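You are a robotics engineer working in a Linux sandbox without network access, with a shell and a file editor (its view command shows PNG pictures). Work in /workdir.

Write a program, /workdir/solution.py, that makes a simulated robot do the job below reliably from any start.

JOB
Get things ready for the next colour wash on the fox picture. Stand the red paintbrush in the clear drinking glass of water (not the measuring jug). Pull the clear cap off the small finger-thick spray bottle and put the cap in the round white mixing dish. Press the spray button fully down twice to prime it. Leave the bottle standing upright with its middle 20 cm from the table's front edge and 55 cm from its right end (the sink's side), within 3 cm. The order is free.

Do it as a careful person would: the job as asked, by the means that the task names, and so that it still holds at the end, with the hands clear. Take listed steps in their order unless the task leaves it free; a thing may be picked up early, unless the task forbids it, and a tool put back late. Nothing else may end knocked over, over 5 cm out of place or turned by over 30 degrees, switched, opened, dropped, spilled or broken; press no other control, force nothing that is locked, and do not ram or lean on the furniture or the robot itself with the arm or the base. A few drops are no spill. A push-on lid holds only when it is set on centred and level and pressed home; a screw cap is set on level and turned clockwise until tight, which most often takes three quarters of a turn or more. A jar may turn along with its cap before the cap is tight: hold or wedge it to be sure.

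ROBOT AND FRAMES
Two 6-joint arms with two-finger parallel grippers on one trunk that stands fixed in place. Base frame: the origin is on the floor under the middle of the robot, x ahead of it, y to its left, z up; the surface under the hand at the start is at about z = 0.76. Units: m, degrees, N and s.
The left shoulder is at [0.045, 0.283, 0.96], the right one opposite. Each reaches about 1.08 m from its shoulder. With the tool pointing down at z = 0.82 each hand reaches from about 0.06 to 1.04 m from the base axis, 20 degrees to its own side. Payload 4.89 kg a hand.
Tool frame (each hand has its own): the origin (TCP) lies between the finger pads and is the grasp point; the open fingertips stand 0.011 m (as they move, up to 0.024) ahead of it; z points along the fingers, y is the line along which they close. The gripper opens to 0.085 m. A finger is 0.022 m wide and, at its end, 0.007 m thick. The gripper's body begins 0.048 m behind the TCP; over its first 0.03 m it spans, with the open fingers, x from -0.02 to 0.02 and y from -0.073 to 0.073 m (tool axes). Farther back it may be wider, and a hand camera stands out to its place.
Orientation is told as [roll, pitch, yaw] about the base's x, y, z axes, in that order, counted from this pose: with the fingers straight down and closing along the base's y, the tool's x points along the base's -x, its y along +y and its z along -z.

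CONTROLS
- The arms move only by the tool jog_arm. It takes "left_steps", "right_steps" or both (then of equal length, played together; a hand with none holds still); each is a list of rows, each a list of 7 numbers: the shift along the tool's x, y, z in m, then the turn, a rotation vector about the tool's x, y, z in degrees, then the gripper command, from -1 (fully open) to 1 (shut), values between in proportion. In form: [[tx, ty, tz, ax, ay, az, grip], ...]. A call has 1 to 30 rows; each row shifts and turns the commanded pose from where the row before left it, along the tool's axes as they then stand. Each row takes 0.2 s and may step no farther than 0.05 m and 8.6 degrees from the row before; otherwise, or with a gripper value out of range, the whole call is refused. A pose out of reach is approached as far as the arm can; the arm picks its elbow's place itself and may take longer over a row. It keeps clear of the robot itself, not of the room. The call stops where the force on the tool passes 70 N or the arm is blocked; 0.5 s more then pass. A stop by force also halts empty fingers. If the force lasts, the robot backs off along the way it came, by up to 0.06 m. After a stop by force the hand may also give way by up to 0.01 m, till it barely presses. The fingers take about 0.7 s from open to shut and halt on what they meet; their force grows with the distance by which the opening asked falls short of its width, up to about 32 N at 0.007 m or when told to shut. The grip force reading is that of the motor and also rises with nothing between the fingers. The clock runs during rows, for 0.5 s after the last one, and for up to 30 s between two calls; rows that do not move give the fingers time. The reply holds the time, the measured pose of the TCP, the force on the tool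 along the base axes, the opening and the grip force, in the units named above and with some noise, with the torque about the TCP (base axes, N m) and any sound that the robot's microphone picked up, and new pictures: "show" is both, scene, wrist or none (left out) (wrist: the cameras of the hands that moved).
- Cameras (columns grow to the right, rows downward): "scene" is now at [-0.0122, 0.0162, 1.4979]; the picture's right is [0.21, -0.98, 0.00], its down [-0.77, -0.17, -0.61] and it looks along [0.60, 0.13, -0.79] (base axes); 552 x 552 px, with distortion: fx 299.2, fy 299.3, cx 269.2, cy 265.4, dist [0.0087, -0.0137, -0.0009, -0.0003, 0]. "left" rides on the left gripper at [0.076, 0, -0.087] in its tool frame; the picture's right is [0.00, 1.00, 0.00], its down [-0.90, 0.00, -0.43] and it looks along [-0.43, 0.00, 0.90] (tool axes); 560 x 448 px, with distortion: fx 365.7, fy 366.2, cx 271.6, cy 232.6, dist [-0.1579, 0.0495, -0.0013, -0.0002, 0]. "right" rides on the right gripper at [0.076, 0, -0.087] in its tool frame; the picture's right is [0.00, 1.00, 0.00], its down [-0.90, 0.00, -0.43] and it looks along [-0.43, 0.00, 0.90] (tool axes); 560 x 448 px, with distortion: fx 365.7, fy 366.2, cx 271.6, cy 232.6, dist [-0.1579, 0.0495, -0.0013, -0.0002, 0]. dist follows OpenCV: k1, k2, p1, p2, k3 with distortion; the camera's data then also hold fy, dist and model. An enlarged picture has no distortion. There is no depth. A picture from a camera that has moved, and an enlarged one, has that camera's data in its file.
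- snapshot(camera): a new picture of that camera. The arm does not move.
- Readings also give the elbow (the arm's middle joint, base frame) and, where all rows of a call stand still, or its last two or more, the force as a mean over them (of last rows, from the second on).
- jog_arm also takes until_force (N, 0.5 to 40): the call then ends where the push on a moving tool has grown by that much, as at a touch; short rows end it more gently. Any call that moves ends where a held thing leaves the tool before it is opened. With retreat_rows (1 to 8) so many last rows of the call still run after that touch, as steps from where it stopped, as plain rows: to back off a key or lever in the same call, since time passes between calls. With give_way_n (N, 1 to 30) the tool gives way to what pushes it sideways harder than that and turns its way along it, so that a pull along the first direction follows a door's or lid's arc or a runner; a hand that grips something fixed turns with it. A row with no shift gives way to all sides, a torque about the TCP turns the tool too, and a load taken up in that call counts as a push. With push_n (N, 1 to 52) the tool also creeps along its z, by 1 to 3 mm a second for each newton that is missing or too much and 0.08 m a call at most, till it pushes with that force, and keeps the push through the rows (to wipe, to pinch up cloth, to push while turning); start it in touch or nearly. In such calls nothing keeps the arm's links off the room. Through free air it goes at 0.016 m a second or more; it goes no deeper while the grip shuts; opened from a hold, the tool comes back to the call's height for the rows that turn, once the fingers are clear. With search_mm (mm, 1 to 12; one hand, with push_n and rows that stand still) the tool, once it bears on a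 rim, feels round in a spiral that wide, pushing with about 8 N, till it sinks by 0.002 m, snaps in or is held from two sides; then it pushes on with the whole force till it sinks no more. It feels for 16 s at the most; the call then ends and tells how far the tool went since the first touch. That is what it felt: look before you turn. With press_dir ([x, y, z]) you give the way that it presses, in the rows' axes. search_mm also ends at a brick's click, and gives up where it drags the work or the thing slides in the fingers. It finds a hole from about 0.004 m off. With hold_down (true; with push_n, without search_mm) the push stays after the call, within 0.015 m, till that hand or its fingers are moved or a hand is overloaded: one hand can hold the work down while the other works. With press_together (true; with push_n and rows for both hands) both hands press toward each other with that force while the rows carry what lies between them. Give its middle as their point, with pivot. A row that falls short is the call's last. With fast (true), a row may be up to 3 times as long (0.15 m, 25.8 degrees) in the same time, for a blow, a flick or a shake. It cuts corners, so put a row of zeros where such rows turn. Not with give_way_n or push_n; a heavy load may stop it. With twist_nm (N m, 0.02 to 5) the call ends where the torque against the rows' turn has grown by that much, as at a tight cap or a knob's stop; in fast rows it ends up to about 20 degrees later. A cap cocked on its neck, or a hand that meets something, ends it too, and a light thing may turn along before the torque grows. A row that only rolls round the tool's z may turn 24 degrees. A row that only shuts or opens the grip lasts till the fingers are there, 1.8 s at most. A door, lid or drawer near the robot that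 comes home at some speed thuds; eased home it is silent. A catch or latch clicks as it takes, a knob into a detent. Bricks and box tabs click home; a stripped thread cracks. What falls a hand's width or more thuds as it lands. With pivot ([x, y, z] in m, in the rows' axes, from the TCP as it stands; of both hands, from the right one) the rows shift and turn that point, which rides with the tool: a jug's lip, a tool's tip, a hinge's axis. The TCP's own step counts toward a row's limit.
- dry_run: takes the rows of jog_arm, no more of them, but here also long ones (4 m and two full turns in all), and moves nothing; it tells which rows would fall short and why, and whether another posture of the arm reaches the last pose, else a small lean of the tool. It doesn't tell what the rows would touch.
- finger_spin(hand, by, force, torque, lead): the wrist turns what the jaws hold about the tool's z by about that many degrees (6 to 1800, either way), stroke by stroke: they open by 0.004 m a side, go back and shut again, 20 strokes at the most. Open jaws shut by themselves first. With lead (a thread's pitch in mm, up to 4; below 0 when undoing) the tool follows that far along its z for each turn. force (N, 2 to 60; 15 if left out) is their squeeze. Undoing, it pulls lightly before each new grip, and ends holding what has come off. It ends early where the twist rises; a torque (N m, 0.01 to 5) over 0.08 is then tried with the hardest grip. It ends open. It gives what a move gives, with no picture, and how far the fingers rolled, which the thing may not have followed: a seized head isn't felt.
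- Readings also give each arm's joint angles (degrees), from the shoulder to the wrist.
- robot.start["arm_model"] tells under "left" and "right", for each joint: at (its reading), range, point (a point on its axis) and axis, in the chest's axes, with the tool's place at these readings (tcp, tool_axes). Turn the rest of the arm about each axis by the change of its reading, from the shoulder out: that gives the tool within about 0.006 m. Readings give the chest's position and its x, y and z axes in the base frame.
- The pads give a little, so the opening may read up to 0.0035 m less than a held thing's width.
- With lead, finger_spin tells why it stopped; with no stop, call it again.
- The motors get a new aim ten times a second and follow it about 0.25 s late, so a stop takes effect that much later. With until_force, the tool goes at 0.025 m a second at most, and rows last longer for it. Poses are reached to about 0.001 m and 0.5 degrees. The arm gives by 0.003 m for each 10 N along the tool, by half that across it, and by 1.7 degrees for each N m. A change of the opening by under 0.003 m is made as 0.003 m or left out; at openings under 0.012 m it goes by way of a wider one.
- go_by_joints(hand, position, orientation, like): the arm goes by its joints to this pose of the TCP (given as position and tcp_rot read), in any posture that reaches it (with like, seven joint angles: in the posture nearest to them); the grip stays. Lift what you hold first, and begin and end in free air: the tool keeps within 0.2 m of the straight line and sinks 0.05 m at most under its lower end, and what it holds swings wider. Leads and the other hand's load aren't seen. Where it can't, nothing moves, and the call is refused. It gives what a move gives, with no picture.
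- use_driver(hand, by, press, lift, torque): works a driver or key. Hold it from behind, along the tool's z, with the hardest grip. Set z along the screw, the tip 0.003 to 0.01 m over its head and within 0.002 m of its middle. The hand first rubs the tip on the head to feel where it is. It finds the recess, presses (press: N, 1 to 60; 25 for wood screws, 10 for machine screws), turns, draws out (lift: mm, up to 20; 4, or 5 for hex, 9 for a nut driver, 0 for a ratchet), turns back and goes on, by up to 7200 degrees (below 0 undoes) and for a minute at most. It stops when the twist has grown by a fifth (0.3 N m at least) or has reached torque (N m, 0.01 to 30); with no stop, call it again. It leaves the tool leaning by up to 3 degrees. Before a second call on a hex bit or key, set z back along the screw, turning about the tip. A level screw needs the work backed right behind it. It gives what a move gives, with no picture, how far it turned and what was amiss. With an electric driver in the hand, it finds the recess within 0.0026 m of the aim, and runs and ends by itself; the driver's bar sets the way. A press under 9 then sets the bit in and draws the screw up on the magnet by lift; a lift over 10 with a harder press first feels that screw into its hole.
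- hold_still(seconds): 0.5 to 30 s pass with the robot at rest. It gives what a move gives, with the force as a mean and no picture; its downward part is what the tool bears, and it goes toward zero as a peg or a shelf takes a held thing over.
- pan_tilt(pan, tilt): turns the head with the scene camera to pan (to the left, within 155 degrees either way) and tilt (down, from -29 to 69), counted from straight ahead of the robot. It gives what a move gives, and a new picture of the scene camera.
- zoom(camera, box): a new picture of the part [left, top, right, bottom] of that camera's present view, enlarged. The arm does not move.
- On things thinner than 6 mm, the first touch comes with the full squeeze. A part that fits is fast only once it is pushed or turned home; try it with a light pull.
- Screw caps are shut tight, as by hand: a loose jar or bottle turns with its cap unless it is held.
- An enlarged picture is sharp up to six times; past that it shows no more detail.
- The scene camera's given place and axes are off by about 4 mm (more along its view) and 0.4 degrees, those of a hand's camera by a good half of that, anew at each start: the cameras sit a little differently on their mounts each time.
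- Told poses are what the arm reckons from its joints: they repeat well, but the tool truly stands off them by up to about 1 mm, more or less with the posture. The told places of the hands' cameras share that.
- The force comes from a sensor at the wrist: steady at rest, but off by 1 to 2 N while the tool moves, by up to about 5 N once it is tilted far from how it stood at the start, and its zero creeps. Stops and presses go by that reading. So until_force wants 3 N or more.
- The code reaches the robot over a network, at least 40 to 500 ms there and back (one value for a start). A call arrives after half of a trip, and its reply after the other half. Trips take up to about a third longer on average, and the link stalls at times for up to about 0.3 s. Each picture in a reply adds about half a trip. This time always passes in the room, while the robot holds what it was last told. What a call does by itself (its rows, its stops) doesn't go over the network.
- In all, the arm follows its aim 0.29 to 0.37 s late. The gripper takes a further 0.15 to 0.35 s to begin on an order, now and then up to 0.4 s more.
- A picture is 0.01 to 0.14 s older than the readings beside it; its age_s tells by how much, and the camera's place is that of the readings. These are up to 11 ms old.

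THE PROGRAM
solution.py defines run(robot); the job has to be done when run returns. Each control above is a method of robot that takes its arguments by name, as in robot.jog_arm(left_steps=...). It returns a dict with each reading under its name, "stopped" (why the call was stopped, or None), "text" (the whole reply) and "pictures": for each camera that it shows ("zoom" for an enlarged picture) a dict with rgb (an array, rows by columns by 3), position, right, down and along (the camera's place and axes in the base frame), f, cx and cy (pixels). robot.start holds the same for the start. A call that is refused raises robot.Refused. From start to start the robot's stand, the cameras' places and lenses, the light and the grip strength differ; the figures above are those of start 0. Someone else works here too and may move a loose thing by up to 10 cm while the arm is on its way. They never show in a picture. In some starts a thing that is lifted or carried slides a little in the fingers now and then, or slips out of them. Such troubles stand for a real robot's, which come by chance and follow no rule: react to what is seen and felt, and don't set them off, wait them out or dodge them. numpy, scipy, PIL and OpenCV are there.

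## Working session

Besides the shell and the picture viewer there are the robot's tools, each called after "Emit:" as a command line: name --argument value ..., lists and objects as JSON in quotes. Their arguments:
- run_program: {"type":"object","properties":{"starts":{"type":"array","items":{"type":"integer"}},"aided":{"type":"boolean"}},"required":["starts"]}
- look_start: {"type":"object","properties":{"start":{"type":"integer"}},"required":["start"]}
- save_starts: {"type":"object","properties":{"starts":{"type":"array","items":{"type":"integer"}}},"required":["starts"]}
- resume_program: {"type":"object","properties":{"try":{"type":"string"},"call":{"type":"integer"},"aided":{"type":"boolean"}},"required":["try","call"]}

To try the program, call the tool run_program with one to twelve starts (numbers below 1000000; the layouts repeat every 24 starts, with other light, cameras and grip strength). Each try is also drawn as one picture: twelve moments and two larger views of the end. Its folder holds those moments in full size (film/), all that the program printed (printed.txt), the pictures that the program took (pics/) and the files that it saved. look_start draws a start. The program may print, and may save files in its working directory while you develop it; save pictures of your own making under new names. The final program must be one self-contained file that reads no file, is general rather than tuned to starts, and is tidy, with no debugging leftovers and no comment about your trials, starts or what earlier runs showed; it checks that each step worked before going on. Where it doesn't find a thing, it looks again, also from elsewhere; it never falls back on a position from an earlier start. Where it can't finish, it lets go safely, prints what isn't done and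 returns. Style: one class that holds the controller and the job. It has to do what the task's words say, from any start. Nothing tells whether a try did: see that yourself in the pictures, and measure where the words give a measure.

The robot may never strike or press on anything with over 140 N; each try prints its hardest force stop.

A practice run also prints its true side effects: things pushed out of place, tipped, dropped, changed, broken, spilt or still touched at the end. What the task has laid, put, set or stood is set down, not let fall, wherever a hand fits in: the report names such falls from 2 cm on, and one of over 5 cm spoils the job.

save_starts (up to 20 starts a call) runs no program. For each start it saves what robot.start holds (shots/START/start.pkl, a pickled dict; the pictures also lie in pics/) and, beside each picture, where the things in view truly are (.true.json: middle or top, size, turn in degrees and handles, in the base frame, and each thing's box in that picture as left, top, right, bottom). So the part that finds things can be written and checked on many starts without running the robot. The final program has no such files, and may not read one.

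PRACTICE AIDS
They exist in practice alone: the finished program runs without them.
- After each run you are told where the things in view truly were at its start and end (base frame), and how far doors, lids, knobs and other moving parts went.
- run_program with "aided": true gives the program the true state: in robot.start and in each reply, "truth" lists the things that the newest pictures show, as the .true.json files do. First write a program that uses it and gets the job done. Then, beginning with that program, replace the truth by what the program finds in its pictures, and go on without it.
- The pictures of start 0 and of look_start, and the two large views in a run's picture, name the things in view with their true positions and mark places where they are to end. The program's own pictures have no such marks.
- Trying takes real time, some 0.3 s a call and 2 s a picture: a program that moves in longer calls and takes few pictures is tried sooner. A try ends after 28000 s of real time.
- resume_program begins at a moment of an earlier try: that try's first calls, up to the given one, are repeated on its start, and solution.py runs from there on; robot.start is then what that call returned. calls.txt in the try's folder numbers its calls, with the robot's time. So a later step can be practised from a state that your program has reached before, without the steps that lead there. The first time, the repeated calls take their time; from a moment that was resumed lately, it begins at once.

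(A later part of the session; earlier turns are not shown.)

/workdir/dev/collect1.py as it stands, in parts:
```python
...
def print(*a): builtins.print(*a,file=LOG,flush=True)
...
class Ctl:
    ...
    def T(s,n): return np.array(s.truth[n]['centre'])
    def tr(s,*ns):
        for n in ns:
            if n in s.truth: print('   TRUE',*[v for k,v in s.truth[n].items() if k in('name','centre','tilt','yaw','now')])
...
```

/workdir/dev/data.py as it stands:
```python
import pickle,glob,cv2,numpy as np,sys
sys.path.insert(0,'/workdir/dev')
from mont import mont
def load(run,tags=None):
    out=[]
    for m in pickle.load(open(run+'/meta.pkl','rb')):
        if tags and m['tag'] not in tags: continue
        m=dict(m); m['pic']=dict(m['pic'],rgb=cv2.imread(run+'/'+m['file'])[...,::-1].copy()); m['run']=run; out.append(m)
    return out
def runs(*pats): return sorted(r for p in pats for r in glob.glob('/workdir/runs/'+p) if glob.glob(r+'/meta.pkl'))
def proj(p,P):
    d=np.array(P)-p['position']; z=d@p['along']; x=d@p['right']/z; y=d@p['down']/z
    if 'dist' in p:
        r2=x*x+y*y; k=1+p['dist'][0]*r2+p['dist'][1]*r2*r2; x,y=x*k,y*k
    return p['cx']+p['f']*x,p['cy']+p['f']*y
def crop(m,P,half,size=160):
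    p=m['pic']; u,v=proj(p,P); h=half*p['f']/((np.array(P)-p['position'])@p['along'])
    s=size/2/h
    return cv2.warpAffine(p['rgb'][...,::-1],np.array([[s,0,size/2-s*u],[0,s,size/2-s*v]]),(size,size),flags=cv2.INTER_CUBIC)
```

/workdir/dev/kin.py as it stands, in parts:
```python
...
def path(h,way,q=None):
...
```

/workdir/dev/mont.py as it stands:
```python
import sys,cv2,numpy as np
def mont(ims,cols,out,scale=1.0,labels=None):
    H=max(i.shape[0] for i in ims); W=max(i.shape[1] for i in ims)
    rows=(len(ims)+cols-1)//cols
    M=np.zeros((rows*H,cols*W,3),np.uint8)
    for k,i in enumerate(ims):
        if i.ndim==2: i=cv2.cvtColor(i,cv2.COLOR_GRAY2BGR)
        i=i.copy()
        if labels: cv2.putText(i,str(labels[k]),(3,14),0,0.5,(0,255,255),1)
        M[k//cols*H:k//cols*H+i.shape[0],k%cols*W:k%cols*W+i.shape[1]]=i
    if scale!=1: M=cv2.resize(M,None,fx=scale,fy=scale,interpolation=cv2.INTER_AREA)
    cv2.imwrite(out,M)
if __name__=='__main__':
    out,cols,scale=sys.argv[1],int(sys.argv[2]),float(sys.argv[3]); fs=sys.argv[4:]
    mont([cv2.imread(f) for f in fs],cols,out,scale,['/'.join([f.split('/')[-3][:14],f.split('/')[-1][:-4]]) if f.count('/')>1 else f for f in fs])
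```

Emit:
run_program --starts '[10,11,12,13,18,19]' --aided true

```text
start 10: the program ran to its end; ended at 123 s after 89 calls; force stops 0; side effects: atomiser/cap tipped; picture: runs/012_start10/film.png
truly, at the start (base frame, m): red paintbrush middle [0.563, 0.083, 0.764], turned -57.0 degrees; water glass middle [0.79, 0.011, 0.817], turned -90.0 degrees; small spray bottle middle [0.772, -0.082, 0.798], turned -90.0 degrees; spray button middle [0.772, -0.082, 0.841], slid to -0.0 (shut 0.0, open 0.005); table front top [0.345, 0.1, 0.76], turned -90.0 degrees; clear ruler middle [0.612, 0.305, 0.761], turned -60.0 degrees; dark red pen cap middle [0.635, 0.312, 0.764], turned -146.0 degrees; dark red felt pen middle [0.674, 0.254, 0.764], turned -146.0 degrees; blank card middle [0.585, -0.2, 0.76], turned -93.0 degrees; scarlet felt pen middle [0.674, 0.322, 0.764], turned -157.0 degrees; salmon pen cap middle [0.677, 0.343, 0.764], turned -145.0 degrees; pencil middle [0.49, 0.43, 0.764], turned -87.0 degrees; scarlet pen cap middle [0.646, 0.387, 0.764], turned -157.0 degrees; painted fox card middle [0.68, 0.12, 0.76], turned -92.0 degrees; salmon felt pen middle [0.716, 0.285, 0.764], turned -145.0 degrees; orange felt pen middle [0.732, 0.224, 0.764], turned 28.0 degrees
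truly, at the end (base frame, m): red paintbrush middle [0.563, 0.083, 0.764], turned -57.0 degrees; water glass middle [0.79, 0.011, 0.817], turned -90.0 degrees; small spray bottle middle [0.418, -0.049, 0.798], turned -90.0 degrees; spray button middle [0.418, -0.049, 0.841], slid to -0.0 (shut 0.0, open 0.005); table front top [0.345, 0.1, 0.76], turned -90.0 degrees; painted fox card middle [0.68, 0.12, 0.76], turned -92.0 degrees; blank card middle [0.585, -0.2, 0.76], turned -93.0 degrees; clear ruler middle [0.612, 0.305, 0.761], turned -60.0 degrees; dark red felt pen middle [0.674, 0.254, 0.764], turned -146.0 degrees; dark red pen cap middle [0.635, 0.312, 0.764], turned -146.0 degrees; fineliner middle [0.787, 0.078, 0.765], turned 150.0 degrees; orange paint pan middle [0.715, -0.192, 0.766], turned -90.0 degrees; orange felt pen middle [0.732, 0.224, 0.764], turned 28.0 degrees; paper ball middle [0.53, -0.53, 0.775], turned -70.0 degrees; orange pen cap middle [0.765, 0.162, 0.764], turned 28.0 degrees; scarlet felt pen middle [0.674, 0.322, 0.764], turned -157.0 degrees
truly, parts that move: spray button slides from 0 (shut) to 5 (open) mm: -0 at the start, -0 to -0 on the way, -0 at the end; fan rotor turns from 0 (shut) to 360 (open) degrees: 0 at the start, 0 to 0 on the way, 0 at the end
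body 0.0194 17.7 [0. 0. 0.]
hold 0.0191 [-0.3, -1.7, 1.3]
cap 0.0191
cap at [ 0.65 -0.32  0.77] 90 -122.0 from [ 0.65129254 -0.28563442]
0.032 0.0324 0.0 | 0.027 0.0288 17.7 | 
held [ 0.0003  0.0027 -0.0179] 90 161.0

start 11: the program ran to its end; ended at 140 s after 92 calls; force stops 0; side effects: atomiser/cap tipped; picture: runs/012_start11/film.png
truly, at the start (base frame, m): red paintbrush middle [0.563, 0.033, 0.764], turned -57.0 degrees; water glass middle [0.79, -0.039, 0.817], turned -90.0 degrees; small spray bottle middle [0.772, -0.132, 0.798], turned -90.0 degrees; spray button middle [0.772, -0.132, 0.841], slid to -0.0 (shut 0.0, open 0.005); table front top [0.345, 0.05, 0.76], turned -90.0 degrees; clear ruler middle [0.612, 0.255, 0.761], turned -60.0 degrees; dark red pen cap middle [0.635, 0.262, 0.764], turned -146.0 degrees; dark red felt pen middle [0.674, 0.204, 0.764], turned -146.0 degrees; scarlet felt pen middle [0.673, 0.272, 0.764], turned -157.0 degrees; salmon pen cap middle [0.677, 0.293, 0.764], turned -145.0 degrees; scarlet pen cap middle [0.646, 0.337, 0.764], turned -157.0 degrees; salmon felt pen middle [0.716, 0.235, 0.764], turned -145.0 degrees; painted fox card middle [0.68, 0.07, 0.76], turned -92.0 degrees; orange felt pen middle [0.732, 0.174, 0.764], turned 28.0 degrees; pencil middle [0.49, 0.38, 0.764], turned -87.0 degrees; blank card middle [0.585, -0.25, 0.76], turned -93.0 degrees
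truly, at the end (base frame, m): red paintbrush middle [0.563, 0.033, 0.764], turned -57.0 degrees; water glass middle [0.79, -0.039, 0.817], turned -90.0 degrees; small spray bottle middle [0.418, -0.099, 0.798], turned -90.0 degrees; spray button middle [0.418, -0.099, 0.841], slid to -0.0 (shut 0.0, open 0.005); table front top [0.345, 0.05, 0.76], turned -90.0 degrees; painted fox card middle [0.68, 0.07, 0.76], turned -92.0 degrees; blank card middle [0.585, -0.25, 0.76], turned -93.0 degrees; clear ruler middle [0.612, 0.255, 0.761], turned -60.0 degrees; dark red felt pen middle [0.674, 0.204, 0.764], turned -146.0 degrees; dark red pen cap middle [0.635, 0.262, 0.764], turned -146.0 degrees; orange paint pan middle [0.715, -0.242, 0.766], turned -90.0 degrees; fineliner middle [0.787, 0.028, 0.765], turned 150.0 degrees; orange felt pen middle [0.732, 0.174, 0.764], turned 28.0 degrees; orange pen cap middle [0.765, 0.112, 0.764], turned 28.0 degrees; paper ball middle [0.53, -0.58, 0.775], turned -70.0 degrees; scarlet felt pen middle [0.673, 0.272, 0.764], turned -157.0 degrees
truly, parts that move: spray button slides from 0 (shut) to 5 (open) mm: -0 at the start, -0 to -0 on the way, -0 at the end; fan rotor turns from 0 (shut) to 360 (open) degrees: 0 at the start, 0 to 0 on the way, 0 at the end; fan switch slides from 0 (shut) to 12 (open) mm: 0 at the start, 0 to 0 on the way, 0 at the end
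body 0.0195 17.8 [0. 0. 0.]
hold 0.0191 [1.2, 1.3, 1.5]
cap 0.0191
cap at [ 0.527 -0.231  0.773] 180 96.0 from [ 0.54378711 -0.16777515]
0.032 0.0324 0.0 | 0.027 0.0273 0.1 | 0.023 0.023 0.0 | 0.0195 0.0195 0.1 | 0.0165 0.0191 17.2 | 
held [-0.0002  0.0031 -0.0158] 180 90.0

start 12: the program ran to its end; ended at 131 s after 92 calls; force stops 0; side effects: atomiser/cap tipped; picture: runs/012_start12/film.png
truly, at the start (base frame, m): red paintbrush middle [0.563, 0.083, 0.764], turned -57.0 degrees; water glass middle [0.79, 0.011, 0.817], turned -90.0 degrees; small spray bottle middle [0.772, -0.082, 0.798], turned -90.0 degrees; spray button middle [0.772, -0.082, 0.841], slid to -0.0 (shut 0.0, open 0.005); table front top [0.345, 0.1, 0.76], turned -90.0 degrees; painted fox card middle [0.68, 0.12, 0.76], turned -92.0 degrees; dark red felt pen middle [0.674, 0.254, 0.764], turned -146.0 degrees; clear ruler middle [0.612, 0.305, 0.761], turned -60.0 degrees; dark red pen cap middle [0.635, 0.312, 0.764], turned -146.0 degrees; blank card middle [0.585, -0.2, 0.76], turned -93.0 degrees; orange felt pen middle [0.732, 0.224, 0.764], turned 28.0 degrees; scarlet felt pen middle [0.674, 0.322, 0.764], turned -157.0 degrees; salmon felt pen middle [0.716, 0.285, 0.764], turned -145.0 degrees; salmon pen cap middle [0.677, 0.343, 0.764], turned -145.0 degrees; orange pen cap middle [0.765, 0.162, 0.764], turned 28.0 degrees
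truly, at the end (base frame, m): red paintbrush middle [0.563, 0.083, 0.764], turned -57.0 degrees; water glass middle [0.79, 0.011, 0.817], turned -90.0 degrees; small spray bottle middle [0.419, -0.049, 0.798], turned -90.0 degrees; spray button middle [0.419, -0.049, 0.841], slid to -0.0 (shut 0.0, open 0.005); table front top [0.345, 0.1, 0.76], turned -90.0 degrees; painted fox card middle [0.68, 0.12, 0.76], turned -92.0 degrees; blank card middle [0.585, -0.2, 0.76], turned -93.0 degrees; clear ruler middle [0.612, 0.305, 0.761], turned -60.0 degrees; dark red felt pen middle [0.674, 0.254, 0.764], turned -146.0 degrees; dark red pen cap middle [0.635, 0.312, 0.764], turned -146.0 degrees; orange paint pan middle [0.715, -0.192, 0.766], turned -90.0 degrees; fineliner middle [0.787, 0.078, 0.765], turned 150.0 degrees; orange felt pen middle [0.732, 0.224, 0.764], turned 28.0 degrees; orange pen cap middle [0.765, 0.162, 0.764], turned 28.0 degrees; paper ball middle [0.53, -0.53, 0.775], turned -70.0 degrees; scarlet felt pen middle [0.674, 0.322, 0.764], turned -157.0 degrees
truly, parts that move: spray button slides from 0 (shut) to 5 (open) mm: -0 at the start, -0 to -0 on the way, -0 at the end; fan rotor turns from 0 (shut) to 360 (open) degrees: 0 at the start, 0 to 0 on the way, 0 at the end
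body 0.0196 17.6 [0.001 0.    0.   ]
hold 0.0192 [0.9, -1.4, -0.2]
cap 0.0192
cap at [ 0.525 -0.185  0.77 ] 90 -102.0 from [ 0.52562141 -0.15185909]
0.032 0.0325 0.1 | 0.027 0.0275 0.1 | 0.023 0.024 0.0 | 0.0195 0.0192 1.1 | 0.0165 0.0192 17.9 | 
held [ 0.0004  0.0025 -0.0153] 90 -176.0

start 13: the program ran to its end; ended at 120 s after 89 calls; force stops 0; side effects: atomiser/cap tipped; picture: runs/012_start13/film.png
truly, at the start (base frame, m): red paintbrush middle [0.563, 0.034, 0.764], turned -57.0 degrees; water glass middle [0.79, -0.039, 0.817], turned -90.0 degrees; small spray bottle middle [0.772, -0.132, 0.798], turned -90.0 degrees; spray button middle [0.772, -0.132, 0.841], slid to -0.0 (shut 0.0, open 0.005); table front top [0.345, 0.05, 0.76], turned -90.0 degrees; blank card middle [0.585, -0.25, 0.76], turned -93.0 degrees
truly, at the end (base frame, m): red paintbrush middle [0.563, 0.034, 0.764], turned -57.0 degrees; water glass middle [0.79, -0.039, 0.817], turned -90.0 degrees; small spray bottle middle [0.418, -0.1, 0.798], turned -90.0 degrees; spray button middle [0.418, -0.1, 0.841], slid to -0.0 (shut 0.0, open 0.005); table front top [0.345, 0.05, 0.76], turned -90.0 degrees; painted fox card middle [0.68, 0.07, 0.76], turned -92.0 degrees; blank card middle [0.585, -0.25, 0.76], turned -93.0 degrees; clear ruler middle [0.612, 0.255, 0.761], turned -60.0 degrees; dark red felt pen middle [0.673, 0.204, 0.764], turned -146.0 degrees; dark red pen cap middle [0.635, 0.262, 0.764], turned -146.0 degrees; orange paint pan middle [0.715, -0.242, 0.766], turned -90.0 degrees; fineliner middle [0.787, 0.028, 0.765], turned 150.0 degrees; orange felt pen middle [0.732, 0.174, 0.764], turned 28.0 degrees; paper ball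 middle [0.53, -0.58, 0.775], turned -70.0 degrees; orange pen cap middle [0.765, 0.112, 0.764], turned 28.0 degrees; scarlet felt pen middle [0.673, 0.273, 0.764], turned -157.0 degrees
truly, parts that move: spray button slides from 0 (shut) to 5 (open) mm: -0 at the start, -0 to -0 on the way, -0 at the end; fan rotor turns from 0 (shut) to 360 (open) degrees: 0 at the start, 0 to 0 on the way, 0 at the end; fan switch slides from 0 (shut) to 12 (open) mm: 0 at the start, 0 to 0 on the way, 0 at the end
body 0.0196 20.1 [0. 0. 0.]
hold 0.0189 [-0.1, 0.7, -1.9]
cap 0.0192
cap at [ 0.536 -0.215  0.77 ] 90 -55.0 from [ 0.533668   -0.23492599]
0.032 0.0324 0.0 | 0.027 0.0296 19.6 | 
held [ 0.      0.0045 -0.0163] 90 -133.0

start 18: the program ran to its end; ended at 131 s after 92 calls; force stops 0; side effects: atomiser/cap tipped; picture: runs/012_start18/film.png
truly, at the start (base frame, m): red paintbrush middle [0.563, 0.083, 0.764], turned -57.0 degrees; water glass middle [0.79, 0.011, 0.817], turned -90.0 degrees; small spray bottle middle [0.772, -0.082, 0.798], turned -90.0 degrees; spray button middle [0.772, -0.082, 0.841], slid to -0.0 (shut 0.0, open 0.005); table front top [0.345, 0.1, 0.76], turned -90.0 degrees; blank card middle [0.585, -0.2, 0.76], turned -93.0 degrees; yellow paint pan middle [0.715, -0.23, 0.766], turned -50.0 degrees; orange paint pan middle [0.715, -0.192, 0.766], turned -90.0 degrees; red paint pan middle [0.715, -0.268, 0.766], turned -10.0 degrees; spray bottle cap middle [0.772, -0.082, 0.837], turned -90.0 degrees; paint tin middle [0.735, -0.23, 0.766], turned -90.0 degrees; blue paint pan middle [0.755, -0.23, 0.766], turned 70.0 degrees; brown paint pan middle [0.755, -0.192, 0.766], turned 30.0 degrees; green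 paint pan middle [0.755, -0.268, 0.766], turned 110.0 degrees; clear ruler middle [0.612, 0.305, 0.761], turned -60.0 degrees; dark red felt pen middle [0.674, 0.254, 0.764], turned -146.0 degrees
truly, at the end (base frame, m): red paintbrush middle [0.563, 0.083, 0.764], turned -57.0 degrees; water glass middle [0.79, 0.011, 0.817], turned -90.0 degrees; small spray bottle middle [0.419, -0.05, 0.798], turned -90.0 degrees; spray button middle [0.419, -0.05, 0.841], slid to -0.0 (shut 0.0, open 0.005); table front top [0.345, 0.1, 0.76], turned -90.0 degrees; painted fox card middle [0.68, 0.12, 0.76], turned -92.0 degrees; blank card middle [0.585, -0.2, 0.76], turned -93.0 degrees; clear ruler middle [0.612, 0.305, 0.761], turned -60.0 degrees; dark red felt pen middle [0.674, 0.254, 0.764], turned -146.0 degrees; dark red pen cap middle [0.635, 0.312, 0.764], turned -146.0 degrees; orange paint pan middle [0.715, -0.192, 0.766], turned -90.0 degrees; fineliner middle [0.787, 0.078, 0.765], turned 150.0 degrees; orange felt pen middle [0.732, 0.224, 0.764], turned 28.0 degrees; orange pen cap middle [0.765, 0.162, 0.764], turned 28.0 degrees; paper ball middle [0.53, -0.53, 0.775], turned -70.0 degrees; scarlet felt pen middle [0.674, 0.322, 0.764], turned -157.0 degrees
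truly, parts that move: spray button slides from 0 (shut) to 5 (open) mm: -0 at the start, -0 to -0 on the way, -0 at the end; fan rotor turns from 0 (shut) to 360 (open) degrees: 0 at the start, 0 to 0 on the way, 0 at the end
body 0.0195 17.3 [0.001 0.    0.   ]
hold 0.0192 [1.1, 0.9, -1.1]
cap 0.0192
cap at [ 0.63  -0.321  0.77 ] 90 26.0 from [ 0.65445767 -0.29000736]
0.032 0.0325 0.1 | 0.027 0.0273 0.0 | 0.023 0.0231 0.0 | 0.0195 0.0192 0.0 | 0.0165 0.0192 18.3 | 
held [ 0.0002 -0.0011 -0.016 ] 90 0.0

start 19: the program ran to its end; ended at 135 s after 92 calls; force stops 0; side effects: atomiser/cap tipped; picture: runs/012_start19/film.png
truly, at the start (base frame, m): red paintbrush middle [0.563, 0.034, 0.764], turned -57.0 degrees; water glass middle [0.79, -0.039, 0.817], turned -90.0 degrees; small spray bottle middle [0.772, -0.132, 0.798], turned -90.0 degrees; spray button middle [0.772, -0.132, 0.841], slid to -0.0 (shut 0.0, open 0.005); table front top [0.345, 0.05, 0.76], turned -90.0 degrees; clear ruler middle [0.612, 0.255, 0.761], turned -60.0 degrees; blank card middle [0.585, -0.25, 0.76], turned -93.0 degrees; dark red pen cap middle [0.635, 0.262, 0.764], turned -146.0 degrees; dark red felt pen middle [0.673, 0.204, 0.764], turned -146.0 degrees; red paint pan middle [0.715, -0.318, 0.766], turned -10.0 degrees; painted fox card middle [0.68, 0.07, 0.76], turned -92.0 degrees; scarlet felt pen middle [0.673, 0.273, 0.764], turned -157.0 degrees; yellow paint pan middle [0.715, -0.28, 0.766], turned -50.0 degrees; orange felt pen middle [0.732, 0.174, 0.764], turned 28.0 degrees; salmon pen cap middle [0.677, 0.293, 0.764], turned -145.0 degrees; salmon felt pen middle [0.716, 0.235, 0.764], turned -145.0 degrees
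truly, at the end (base frame, m): red paintbrush middle [0.563, 0.034, 0.764], turned -57.0 degrees; water glass middle [0.79, -0.039, 0.817], turned -90.0 degrees; small spray bottle middle [0.42, -0.099, 0.798], turned -90.0 degrees; spray button middle [0.42, -0.099, 0.841], slid to -0.0 (shut 0.0, open 0.005); table front top [0.345, 0.05, 0.76], turned -90.0 degrees; painted fox card middle [0.68, 0.07, 0.76], turned -92.0 degrees; blank card middle [0.585, -0.25, 0.76], turned -93.0 degrees; clear ruler middle [0.612, 0.255, 0.761], turned -60.0 degrees; dark red felt pen middle [0.673, 0.204, 0.764], turned -146.0 degrees; dark red pen cap middle [0.635, 0.262, 0.764], turned -146.0 degrees; fineliner middle [0.787, 0.028, 0.765], turned 150.0 degrees; orange paint pan middle [0.715, -0.242, 0.766], turned -90.0 degrees; orange felt pen middle [0.732, 0.174, 0.764], turned 28.0 degrees; orange pen cap middle [0.765, 0.112, 0.764], turned 28.0 degrees; paper ball middle [0.53, -0.58, 0.775], turned -70.0 degrees; scarlet felt pen middle [0.673, 0.273, 0.764], turned -157.0 degrees
truly, parts that move: spray button slides from 0 (shut) to 5 (open) mm: -0 at the start, -0 to -0 on the way, -0 at the end; fan rotor turns from 0 (shut) to 360 (open) degrees: 0 at the start, 0 to 0 on the way, 0 at the end; fan switch slides from 0 (shut) to 12 (open) mm: 0 at the start, 0 to 0 on the way, 0 at the end
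body 0.0196 17.5 [0. 0. 0.]
hold 0.0188 [0.2, 0.4, 0.9]
cap 0.0192
cap at [ 0.659 -0.416  0.772] 180 101.0 from [ 0.62139615 -0.33440955]
0.032 0.0328 1.0 | 0.027 0.0268 0.5 | 0.023 0.0228 1.1 | 0.0195 0.0288 0.1 | 0.0165 0.0192 16.8 | 
held [-0.0003  0.0044 -0.0227] 179 91.0
```

```bash
cd /workdir && cat > tmp/v.py <<'EOF'
import sys; sys.path.insert(0,'dev')
from data import *
ims=[];lab=[]
for r in runs('012_*'):
    ms=load(r)
    e=ms[-1]['truth']; print(r[-8:],e['spray bottle cap'],e['mixing dish']['centre'])
    for m in ms:
        if m['tag'] in('capz',): 
            ims.append(crop(m,m['truth']['spray bottle cap']['centre'],0.03,250)); lab.append('%s t%d y%d'%(r[-2:],m['truth']['spray bottle cap']['tilt'],m['truth']['spray bottle cap']['yaw']))
mont(ims,6,'tmp/m.png',1,lab)
EOF
python3 tmp/v.py; tail -22 runs/012_start19/log.txt | cut -c1-170 | head -12
```

```text
_start10 {'name': 'spray bottle cap', 'centre': [0.749, -0.366, 0.775], 'size': [0.019, 0.019, 0.025], 'yaw': -120.0, 'tilt': 90, 'foot_top_z': [0.765, 0.784]} [0.75, -0.37, 0.769]
_start11 {'name': 'spray bottle cap', 'centre': [0.749, -0.418, 0.777], 'size': [0.019, 0.019, 0.025], 'yaw': 90.0, 'tilt': 180, 'foot_top_z': [0.765, 0.79]} [0.75, -0.42, 0.769]
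_start12 {'name': 'spray bottle cap', 'centre': [0.75, -0.367, 0.775], 'size': [0.019, 0.019, 0.025], 'yaw': -90.0, 'tilt': 90, 'foot_top_z': [0.765, 0.784]} [0.75, -0.37, 0.769]
_start13 {'name': 'spray bottle cap', 'centre': [0.748, -0.418, 0.775], 'size': [0.019, 0.019, 0.025], 'yaw': -57.0, 'tilt': 90, 'foot_top_z': [0.765, 0.784]} [0.75, -0.42, 0.769]
_start18 {'name': 'spray bottle cap', 'centre': [0.752, -0.371, 0.775], 'size': [0.019, 0.019, 0.025], 'yaw': 0.0, 'tilt': 90, 'foot_top_z': [0.765, 0.784]} [0.75, -0.37, 0.769]
_start19 {'name': 'spray bottle cap', 'centre': [0.749, -0.415, 0.777], 'size': [0.019, 0.019, 0.025], 'yaw': 90.0, 'tilt': 180, 'foot_top_z': [0.765, 0.79]} [0.742, -0.421, 0.769]
r jaw 0.06 t 91.8 w 0.0604 0.1 F [-0.4, 0.0, 0.6] None
r  t 93.5 at [ 0.6973 -0.4172  0.9005] err [-1.7 -1.2  0.5] F [-0.5, -0.1, 0.6] w 0.0604 0.2 
r  t 95.6 at [ 0.6175 -0.4177  0.9004] err [-1.5 -1.7  0.4] F [0.2, -0.5, -0.5] w 0.0604 0.0 
r  t 97.5 at [ 0.6576 -0.4174  0.8506] err [-1.4 -1.4  0.6] F [-0.5, 0.3, 0.3] w 0.0604 0.1 
r  t 99.7 at [ 0.6608 -0.4208  0.801 ] err [-1.2 -1.8  1. ] F [-0.3, 0.3, 0.3] w 0.0604 0.1 
r  t 101.4 at [ 0.6613 -0.4205  0.7956] err [-0.7 -1.5  7.6] F [-1.4, -0.4, 1.3] w 0.0604 0.0 stopped in row 5 (right hand): the force on the tool changed by as much as w
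r jaw 0.032 t 103.0 w 0.0328 1.0 F [0.8, 0.1, 1.7] None
r jaw 0.027 t 104.5 w 0.0268 0.5 F [-0.6, 0.1, 2.3] None
r jaw 0.023 t 106.1 w 0.0228 1.1 F [0.1, -0.4, 1.9] None
r jaw 0.0195 t 107.8 w 0.0288 0.1 F [-0.2, -0.5, 0.8] None
r jaw 0.0165 t 108.8 w 0.0192 16.8 F [-0.4, -0.4, 0.5] None
r  t 110.5 at [ 0.6603 -0.4204  0.8347] err [-0.5  0.  -0.6] F [0.0, -0.5, 0.1] w 0.0192 17.2 
```

View /workdir/tmp/m.png

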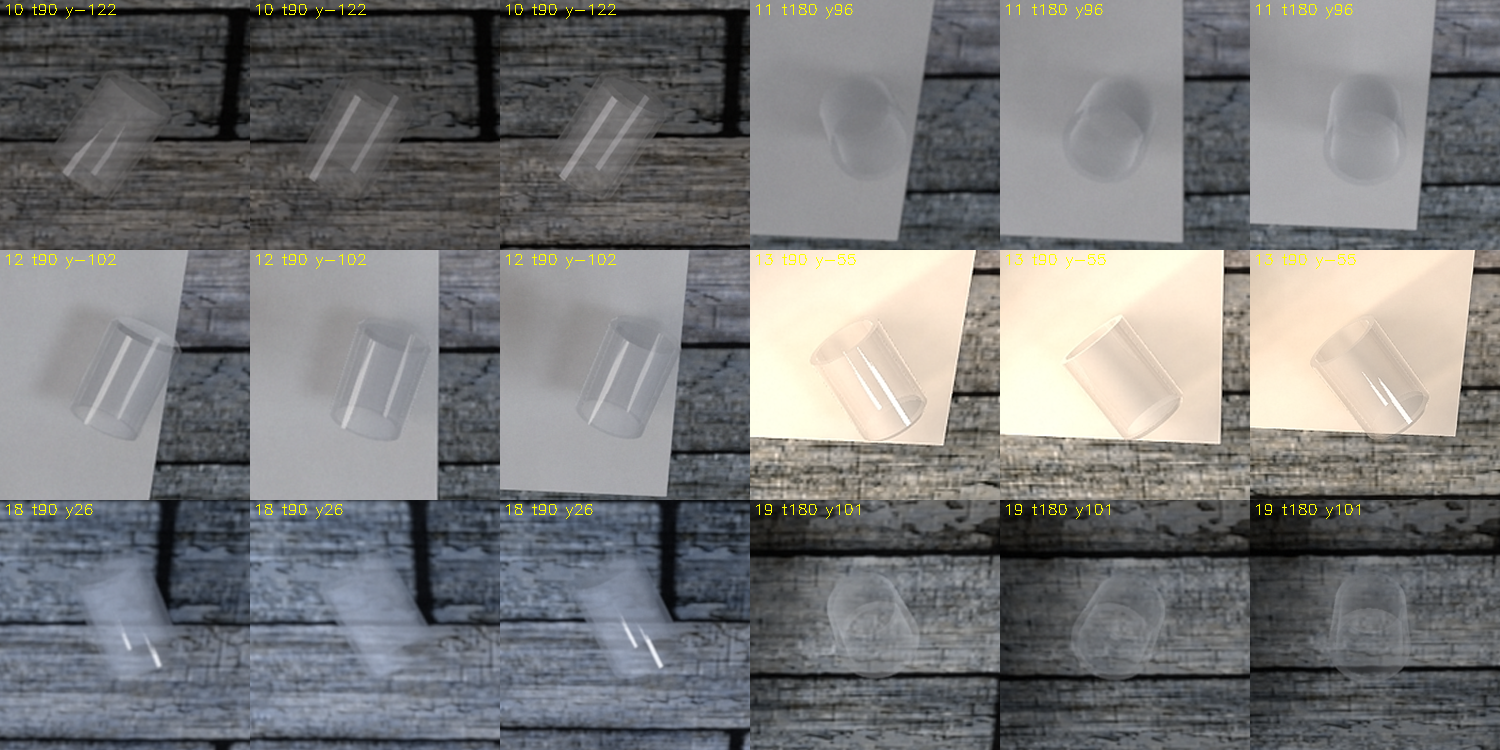

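```bash
cd /workdir && cat > dev/vis0.py <<'EOF'
import numpy as np, cv2
TABLE=0.76
def project(pic,P):
    d=np.asarray(P,float)-pic['position']
    z=np.maximum(d@pic['along'],1e-3); x=d@pic['right']/z; y=d@pic['down']/z
    H,W=pic['rgb'].shape[:2]
    ok=(abs(x)<1.3)&(abs(y)<1.3)
    if 'gap' in pic: ok&=(y<0.09)|(abs(x)<pic['gap']/0.28)
    if 'dist' in pic:
        k1,k2,p1,p2,k3=pic['dist']; r2=x*x+y*y; k=1+r2*(k1+r2*(k2+r2*k3))
        x,y=x*k+2*p1*x*y+p2*(r2+2*x*x),y*k+p1*(r2+2*y*y)+2*p2*x*y
    u=pic['cx']+pic['f']*x; v=pic['cy']+pic.get('fy',pic['f'])*y
    return u,v,ok&(u>0)&(v>0)&(u<W-1)&(v<H-1)
def grid(lo,hi,z,res):
    X,Y=np.meshgrid(np.arange(lo[0],hi[0],res),np.arange(lo[1],hi[1],res))
    return np.dstack([X,Y,np.full_like(X,z)])
def blur(a,s): return cv2.GaussianBlur(a,(0,0),s)
def warp(pic,G,res):
    u,v,ok=project(pic,G)
    im=pic['rgb'].astype(np.float32)
    if ok.any():
        s=res*pic['f']/np.median(((G-pic['position'])@pic['along'])[ok])
        if s>1.3: im=blur(im,0.4*s)
    return cv2.remap(im,u.astype(np.float32),v.astype(np.float32),cv2.INTER_LINEAR,borderMode=cv2.BORDER_REPLICATE),ok
def grad(im,s=0.8):
    g=blur(np.log(im.mean(2)+15),s)
    return cv2.Sobel(g,-1,1,0,scale=1/8)+1j*cv2.Sobel(g,-1,0,1,scale=1/8)
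def conv(a,k): return cv2.filter2D(a.astype(np.float32),-1,k.astype(np.float32),borderType=cv2.BORDER_CONSTANT)
def ring(pic,G,res,r,order,w=1.0,eps=0.01,need=0.6):
    im,ok=warp(pic,G,res); g=grad(im); g=(g/np.sqrt(abs(g)**2+eps**2))**order*ok
    n=int(r/res+4); x,y=np.meshgrid(*[np.arange(-n,n+1)]*2); d=-(x+1j*y)
    k=np.exp(-0.5*((abs(d)-r/res)/w)**2); k/=k.sum(); kk=k*(d/(abs(d)+1e-9))**order
    seen=conv(ok,k)
    return (conv(g.real,kk.real)+conv(g.imag,kk.imag))/np.maximum(seen,need),seen
EOF
cat > tmp/t1.py <<'EOF'
import sys; sys.path.insert(0,'dev')
from data import *; from vis0 import *
def ev(S,G,T,tol=0.015):
    d=np.hypot(G[...,0]-T[0],G[...,1]-T[1]); a=np.where(d<tol,S,-9); b=np.where(d>0.03,S,-9)
    i=np.unravel_index(a.argmax(),a.shape); j=np.unravel_index(b.argmax(),b.shape)
    return '%.2f/%.2f(%.2f,%.2f) e%d,%d'%(a.max(),b.max(),*G[j][:2],*np.round((G[i][:2]-T[:2])*1000))
for r in runs('010_*','011_*'):
    ms=load(r,('tile','survey')); tr=ms[-1]['truth']
    for m in ms:
        if m['cam']!='scene': m['pic']['gap']=m['width'][m['cam']]
    for name,sel in (('scene',[m for m in ms if m['cam']=='scene']),('hand',[m for m in ms if m['cam']!='scene'][2:])):
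        out=[]
        for n,z,rad,order,res,w in (('water glass',0.873,0.0375,2,0.001,1.2),('mixing dish',0.776,0.06,1,0.0015,1),('small spray bottle',0.8455,0.0065,1,0.001,0.8)):
            G=grid((0.25,-0.65),(1.0,0.4),z,res); num=0;den=0
            for m in sel:
                s,seen=ring(m['pic'],G,res,rad,order,w); v=seen>0.6; num=num+s*v; den=den+v
            out.append(ev(num/np.maximum(den,1),G,tr[n]['centre']))
        print(r[-2:],name[:4],' | '.join(out))
EOF
time python3 tmp/t1.py
```

```text
t6 scen 0.72/0.87(0.95,-0.21) e4,-1 | 0.97/0.45(0.73,0.17) e4,-3 | 0.81/0.83(0.84,-0.50) e9,-1
t6 hand 0.60/0.91(0.96,-0.22) e2,-1 | 0.96/0.42(0.96,-0.40) e3,-2 | 0.85/0.91(0.79,0.36) e4,1
10 scen 0.72/0.88(0.95,-0.25) e0,-2 | 0.94/0.51(0.98,-0.26) e0,2 | 0.87/0.93(0.71,-0.34) e1,0
10 hand 0.68/0.57(0.75,-0.41) e5,4 | 0.97/0.44(0.70,0.12) e4,2 | 0.91/0.89(0.78,0.32) e4,5
11 scen 0.70/0.89(0.94,-0.30) e-9,-4 | 0.95/0.48(0.97,-0.30) e-8,-4 | 0.85/0.90(0.70,-0.39) e-8,-3
11 hand 0.69/0.64(0.74,-0.44) e3,1 | 0.98/0.45(0.31,0.12) e3,-1 | 0.96/0.91(0.78,0.27) e3,1
12 scen 0.72/0.91(0.93,-0.25) e-11,-3 | 0.93/0.50(0.97,-0.25) e-8,0 | 0.89/0.92(0.70,-0.34) e-9,-1
12 hand 0.70/0.62(0.74,-0.41) e-1,-2 | 0.93/0.47(0.31,0.17) e0,0 | 0.94/0.88(0.78,0.31) e0,1
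13 scen 0.64/0.91(0.93,-0.29) e-13,7 | 0.88/0.46(0.67,0.08) e-11,10 | 0.93/0.87(0.82,-0.58) e-8,7
13 hand 0.75/0.65(0.93,-0.51) e1,1 | 0.91/0.40(0.81,-0.43) e1,1 | 0.94/0.84(0.47,0.21) e2,2
14 scen 0.67/0.90(0.95,-0.25) e1,1 | 0.95/0.50(0.98,-0.25) e-2,3 | 0.90/0.86(0.86,-0.03) e5,2
14 hand 0.70/0.57(0.74,-0.40) e0,0 | 0.93/0.45(0.96,-0.45) e1,0 | 0.94/0.91(0.85,-0.56) e1,1
15 scen 0.67/0.91(0.95,-0.31) e0,-9 | 0.97/0.47(0.92,0.37) e0,-11 | 0.84/0.88(0.84,-0.61) e5,-10
15 hand 0.72/0.66(0.92,-0.51) e-1,-2 | 0.92/0.43(0.80,-0.43) e0,1 | 0.90/0.84(0.78,0.27) e1,0
16 scen 0.71/0.91(0.95,-0.25) e1,-3 | 0.95/0.49(0.98,-0.25) e-2,0 | 0.90/0.87(0.84,-0.55) e5,-1
16 hand 0.70/0.58(0.74,-0.40) e2,-1 | 0.92/0.43(0.57,0.37) e3,2 | 0.92/0.92(0.85,-0.56) e3,2
17 scen 0.72/0.93(0.94,-0.31) e-1,-4 | 0.97/0.46(0.92,0.38) e-8,-4 | 0.91/0.86(0.83,-0.60) e2,-5
17 hand 0.77/0.52(0.92,-0.51) e0,0 | 0.93/0.38(0.96,-0.49) e-2,-1 | 0.92/0.83(0.78,0.27) e0,1
18 scen 0.68/0.93(0.96,-0.25) e4,0 | 0.97/0.48(0.70,0.38) e6,-1 | 0.88/0.90(0.85,-0.55) e5,0
18 hand 0.65/0.62(0.93,-0.47) e0,-6 | 0.95/0.52(0.86,0.22) e1,-6 | 0.88/0.91(0.95,-0.05) e1,-5
19 scen 0.65/0.91(0.94,-0.30) e-5,-3 | 0.97/0.52(0.98,-0.30) e-3,-2 | 0.87/0.89(0.71,-0.39) e-3,-3
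19 hand 0.71/0.64(0.74,-0.44) e2,-1 | 0.93/0.43(0.81,-0.43) e1,-1 | 0.95/0.86(0.38,0.22) e2,0
20 scen 0.66/0.93(0.96,-0.26) e8,0 | 0.97/0.50(0.73,0.36) e1,-1 | 0.89/0.89(0.84,-0.55) e11,0
20 hand 0.63/0.55(0.93,-0.47) e2,3 | 0.97/0.42(0.96,-0.45) e1,2 | 0.70/0.91(0.85,-0.56) e4,3
21 scen 0.68/0.93(0.95,-0.26) e4,-1 | 0.97/0.50(0.72,0.36) e0,-4 | 0.89/0.87(0.84,-0.55) e7,-1
21 hand 0.67/0.59(0.74,-0.41) e2,-3 | 0.91/0.47(0.31,0.16) e1,-3 | 0.90/0.91(0.85,-0.56) e3,-1
real	0m45.962s
user	0m45.933s
sys	0m1.247s
```

```bash
cd /workdir && cat > tmp/v.py <<'EOF'
import sys; sys.path.insert(0,'dev')
from data import *; from vis0 import *
def bill(m,C,hw,z0,z1,res):
    p=m['pic']; d=np.array(C[:2])-p['position'][:2]; d/=np.linalg.norm(d); s=np.array([d[1],-d[0],0])
    a,b=np.meshgrid(np.arange(-hw,hw,res),np.arange(z1,z0,-res))
    G=np.array([C[0],C[1],0])+a[...,None]*s+b[...,None]*[0,0,1]
    im=warp(p,G,res)[0][...,::-1]; im=np.clip(im*110/np.median(im),0,255).astype(np.uint8).copy()
    for z in np.arange(0.76,z1,0.01): y=int((z1-z)/res); cv2.line(im,(0,y),(8,y),(0,255,255))
    return im
ims=[];im2=[]
for r in runs('012_*'):
    ms=load(r,('bottlez','tile'))
    for m in ms[:2]: ims.append(bill(m,m['truth']['small spray bottle']['centre'],0.02,0.74,0.87,0.00033))
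mont(ims,12,'tmp/m.png',1)
for r in runs('011_*'):
    for m in load(r,('glass',)): im2.append(crop(m,np.array(m['truth']['water glass']['centre'])+[0,0,0.02],0.075,250))
for r in runs('011_*')[::2]:
    m=load(r,('tile',))[1]; im2.append(crop(m,np.array(m['truth']['water glass']['centre'])+[0,0,0.0],0.075,250))
mont(im2,6,'tmp/m2.png',1)
EOF
python3 tmp/v.py
```

```text
(no output)
```

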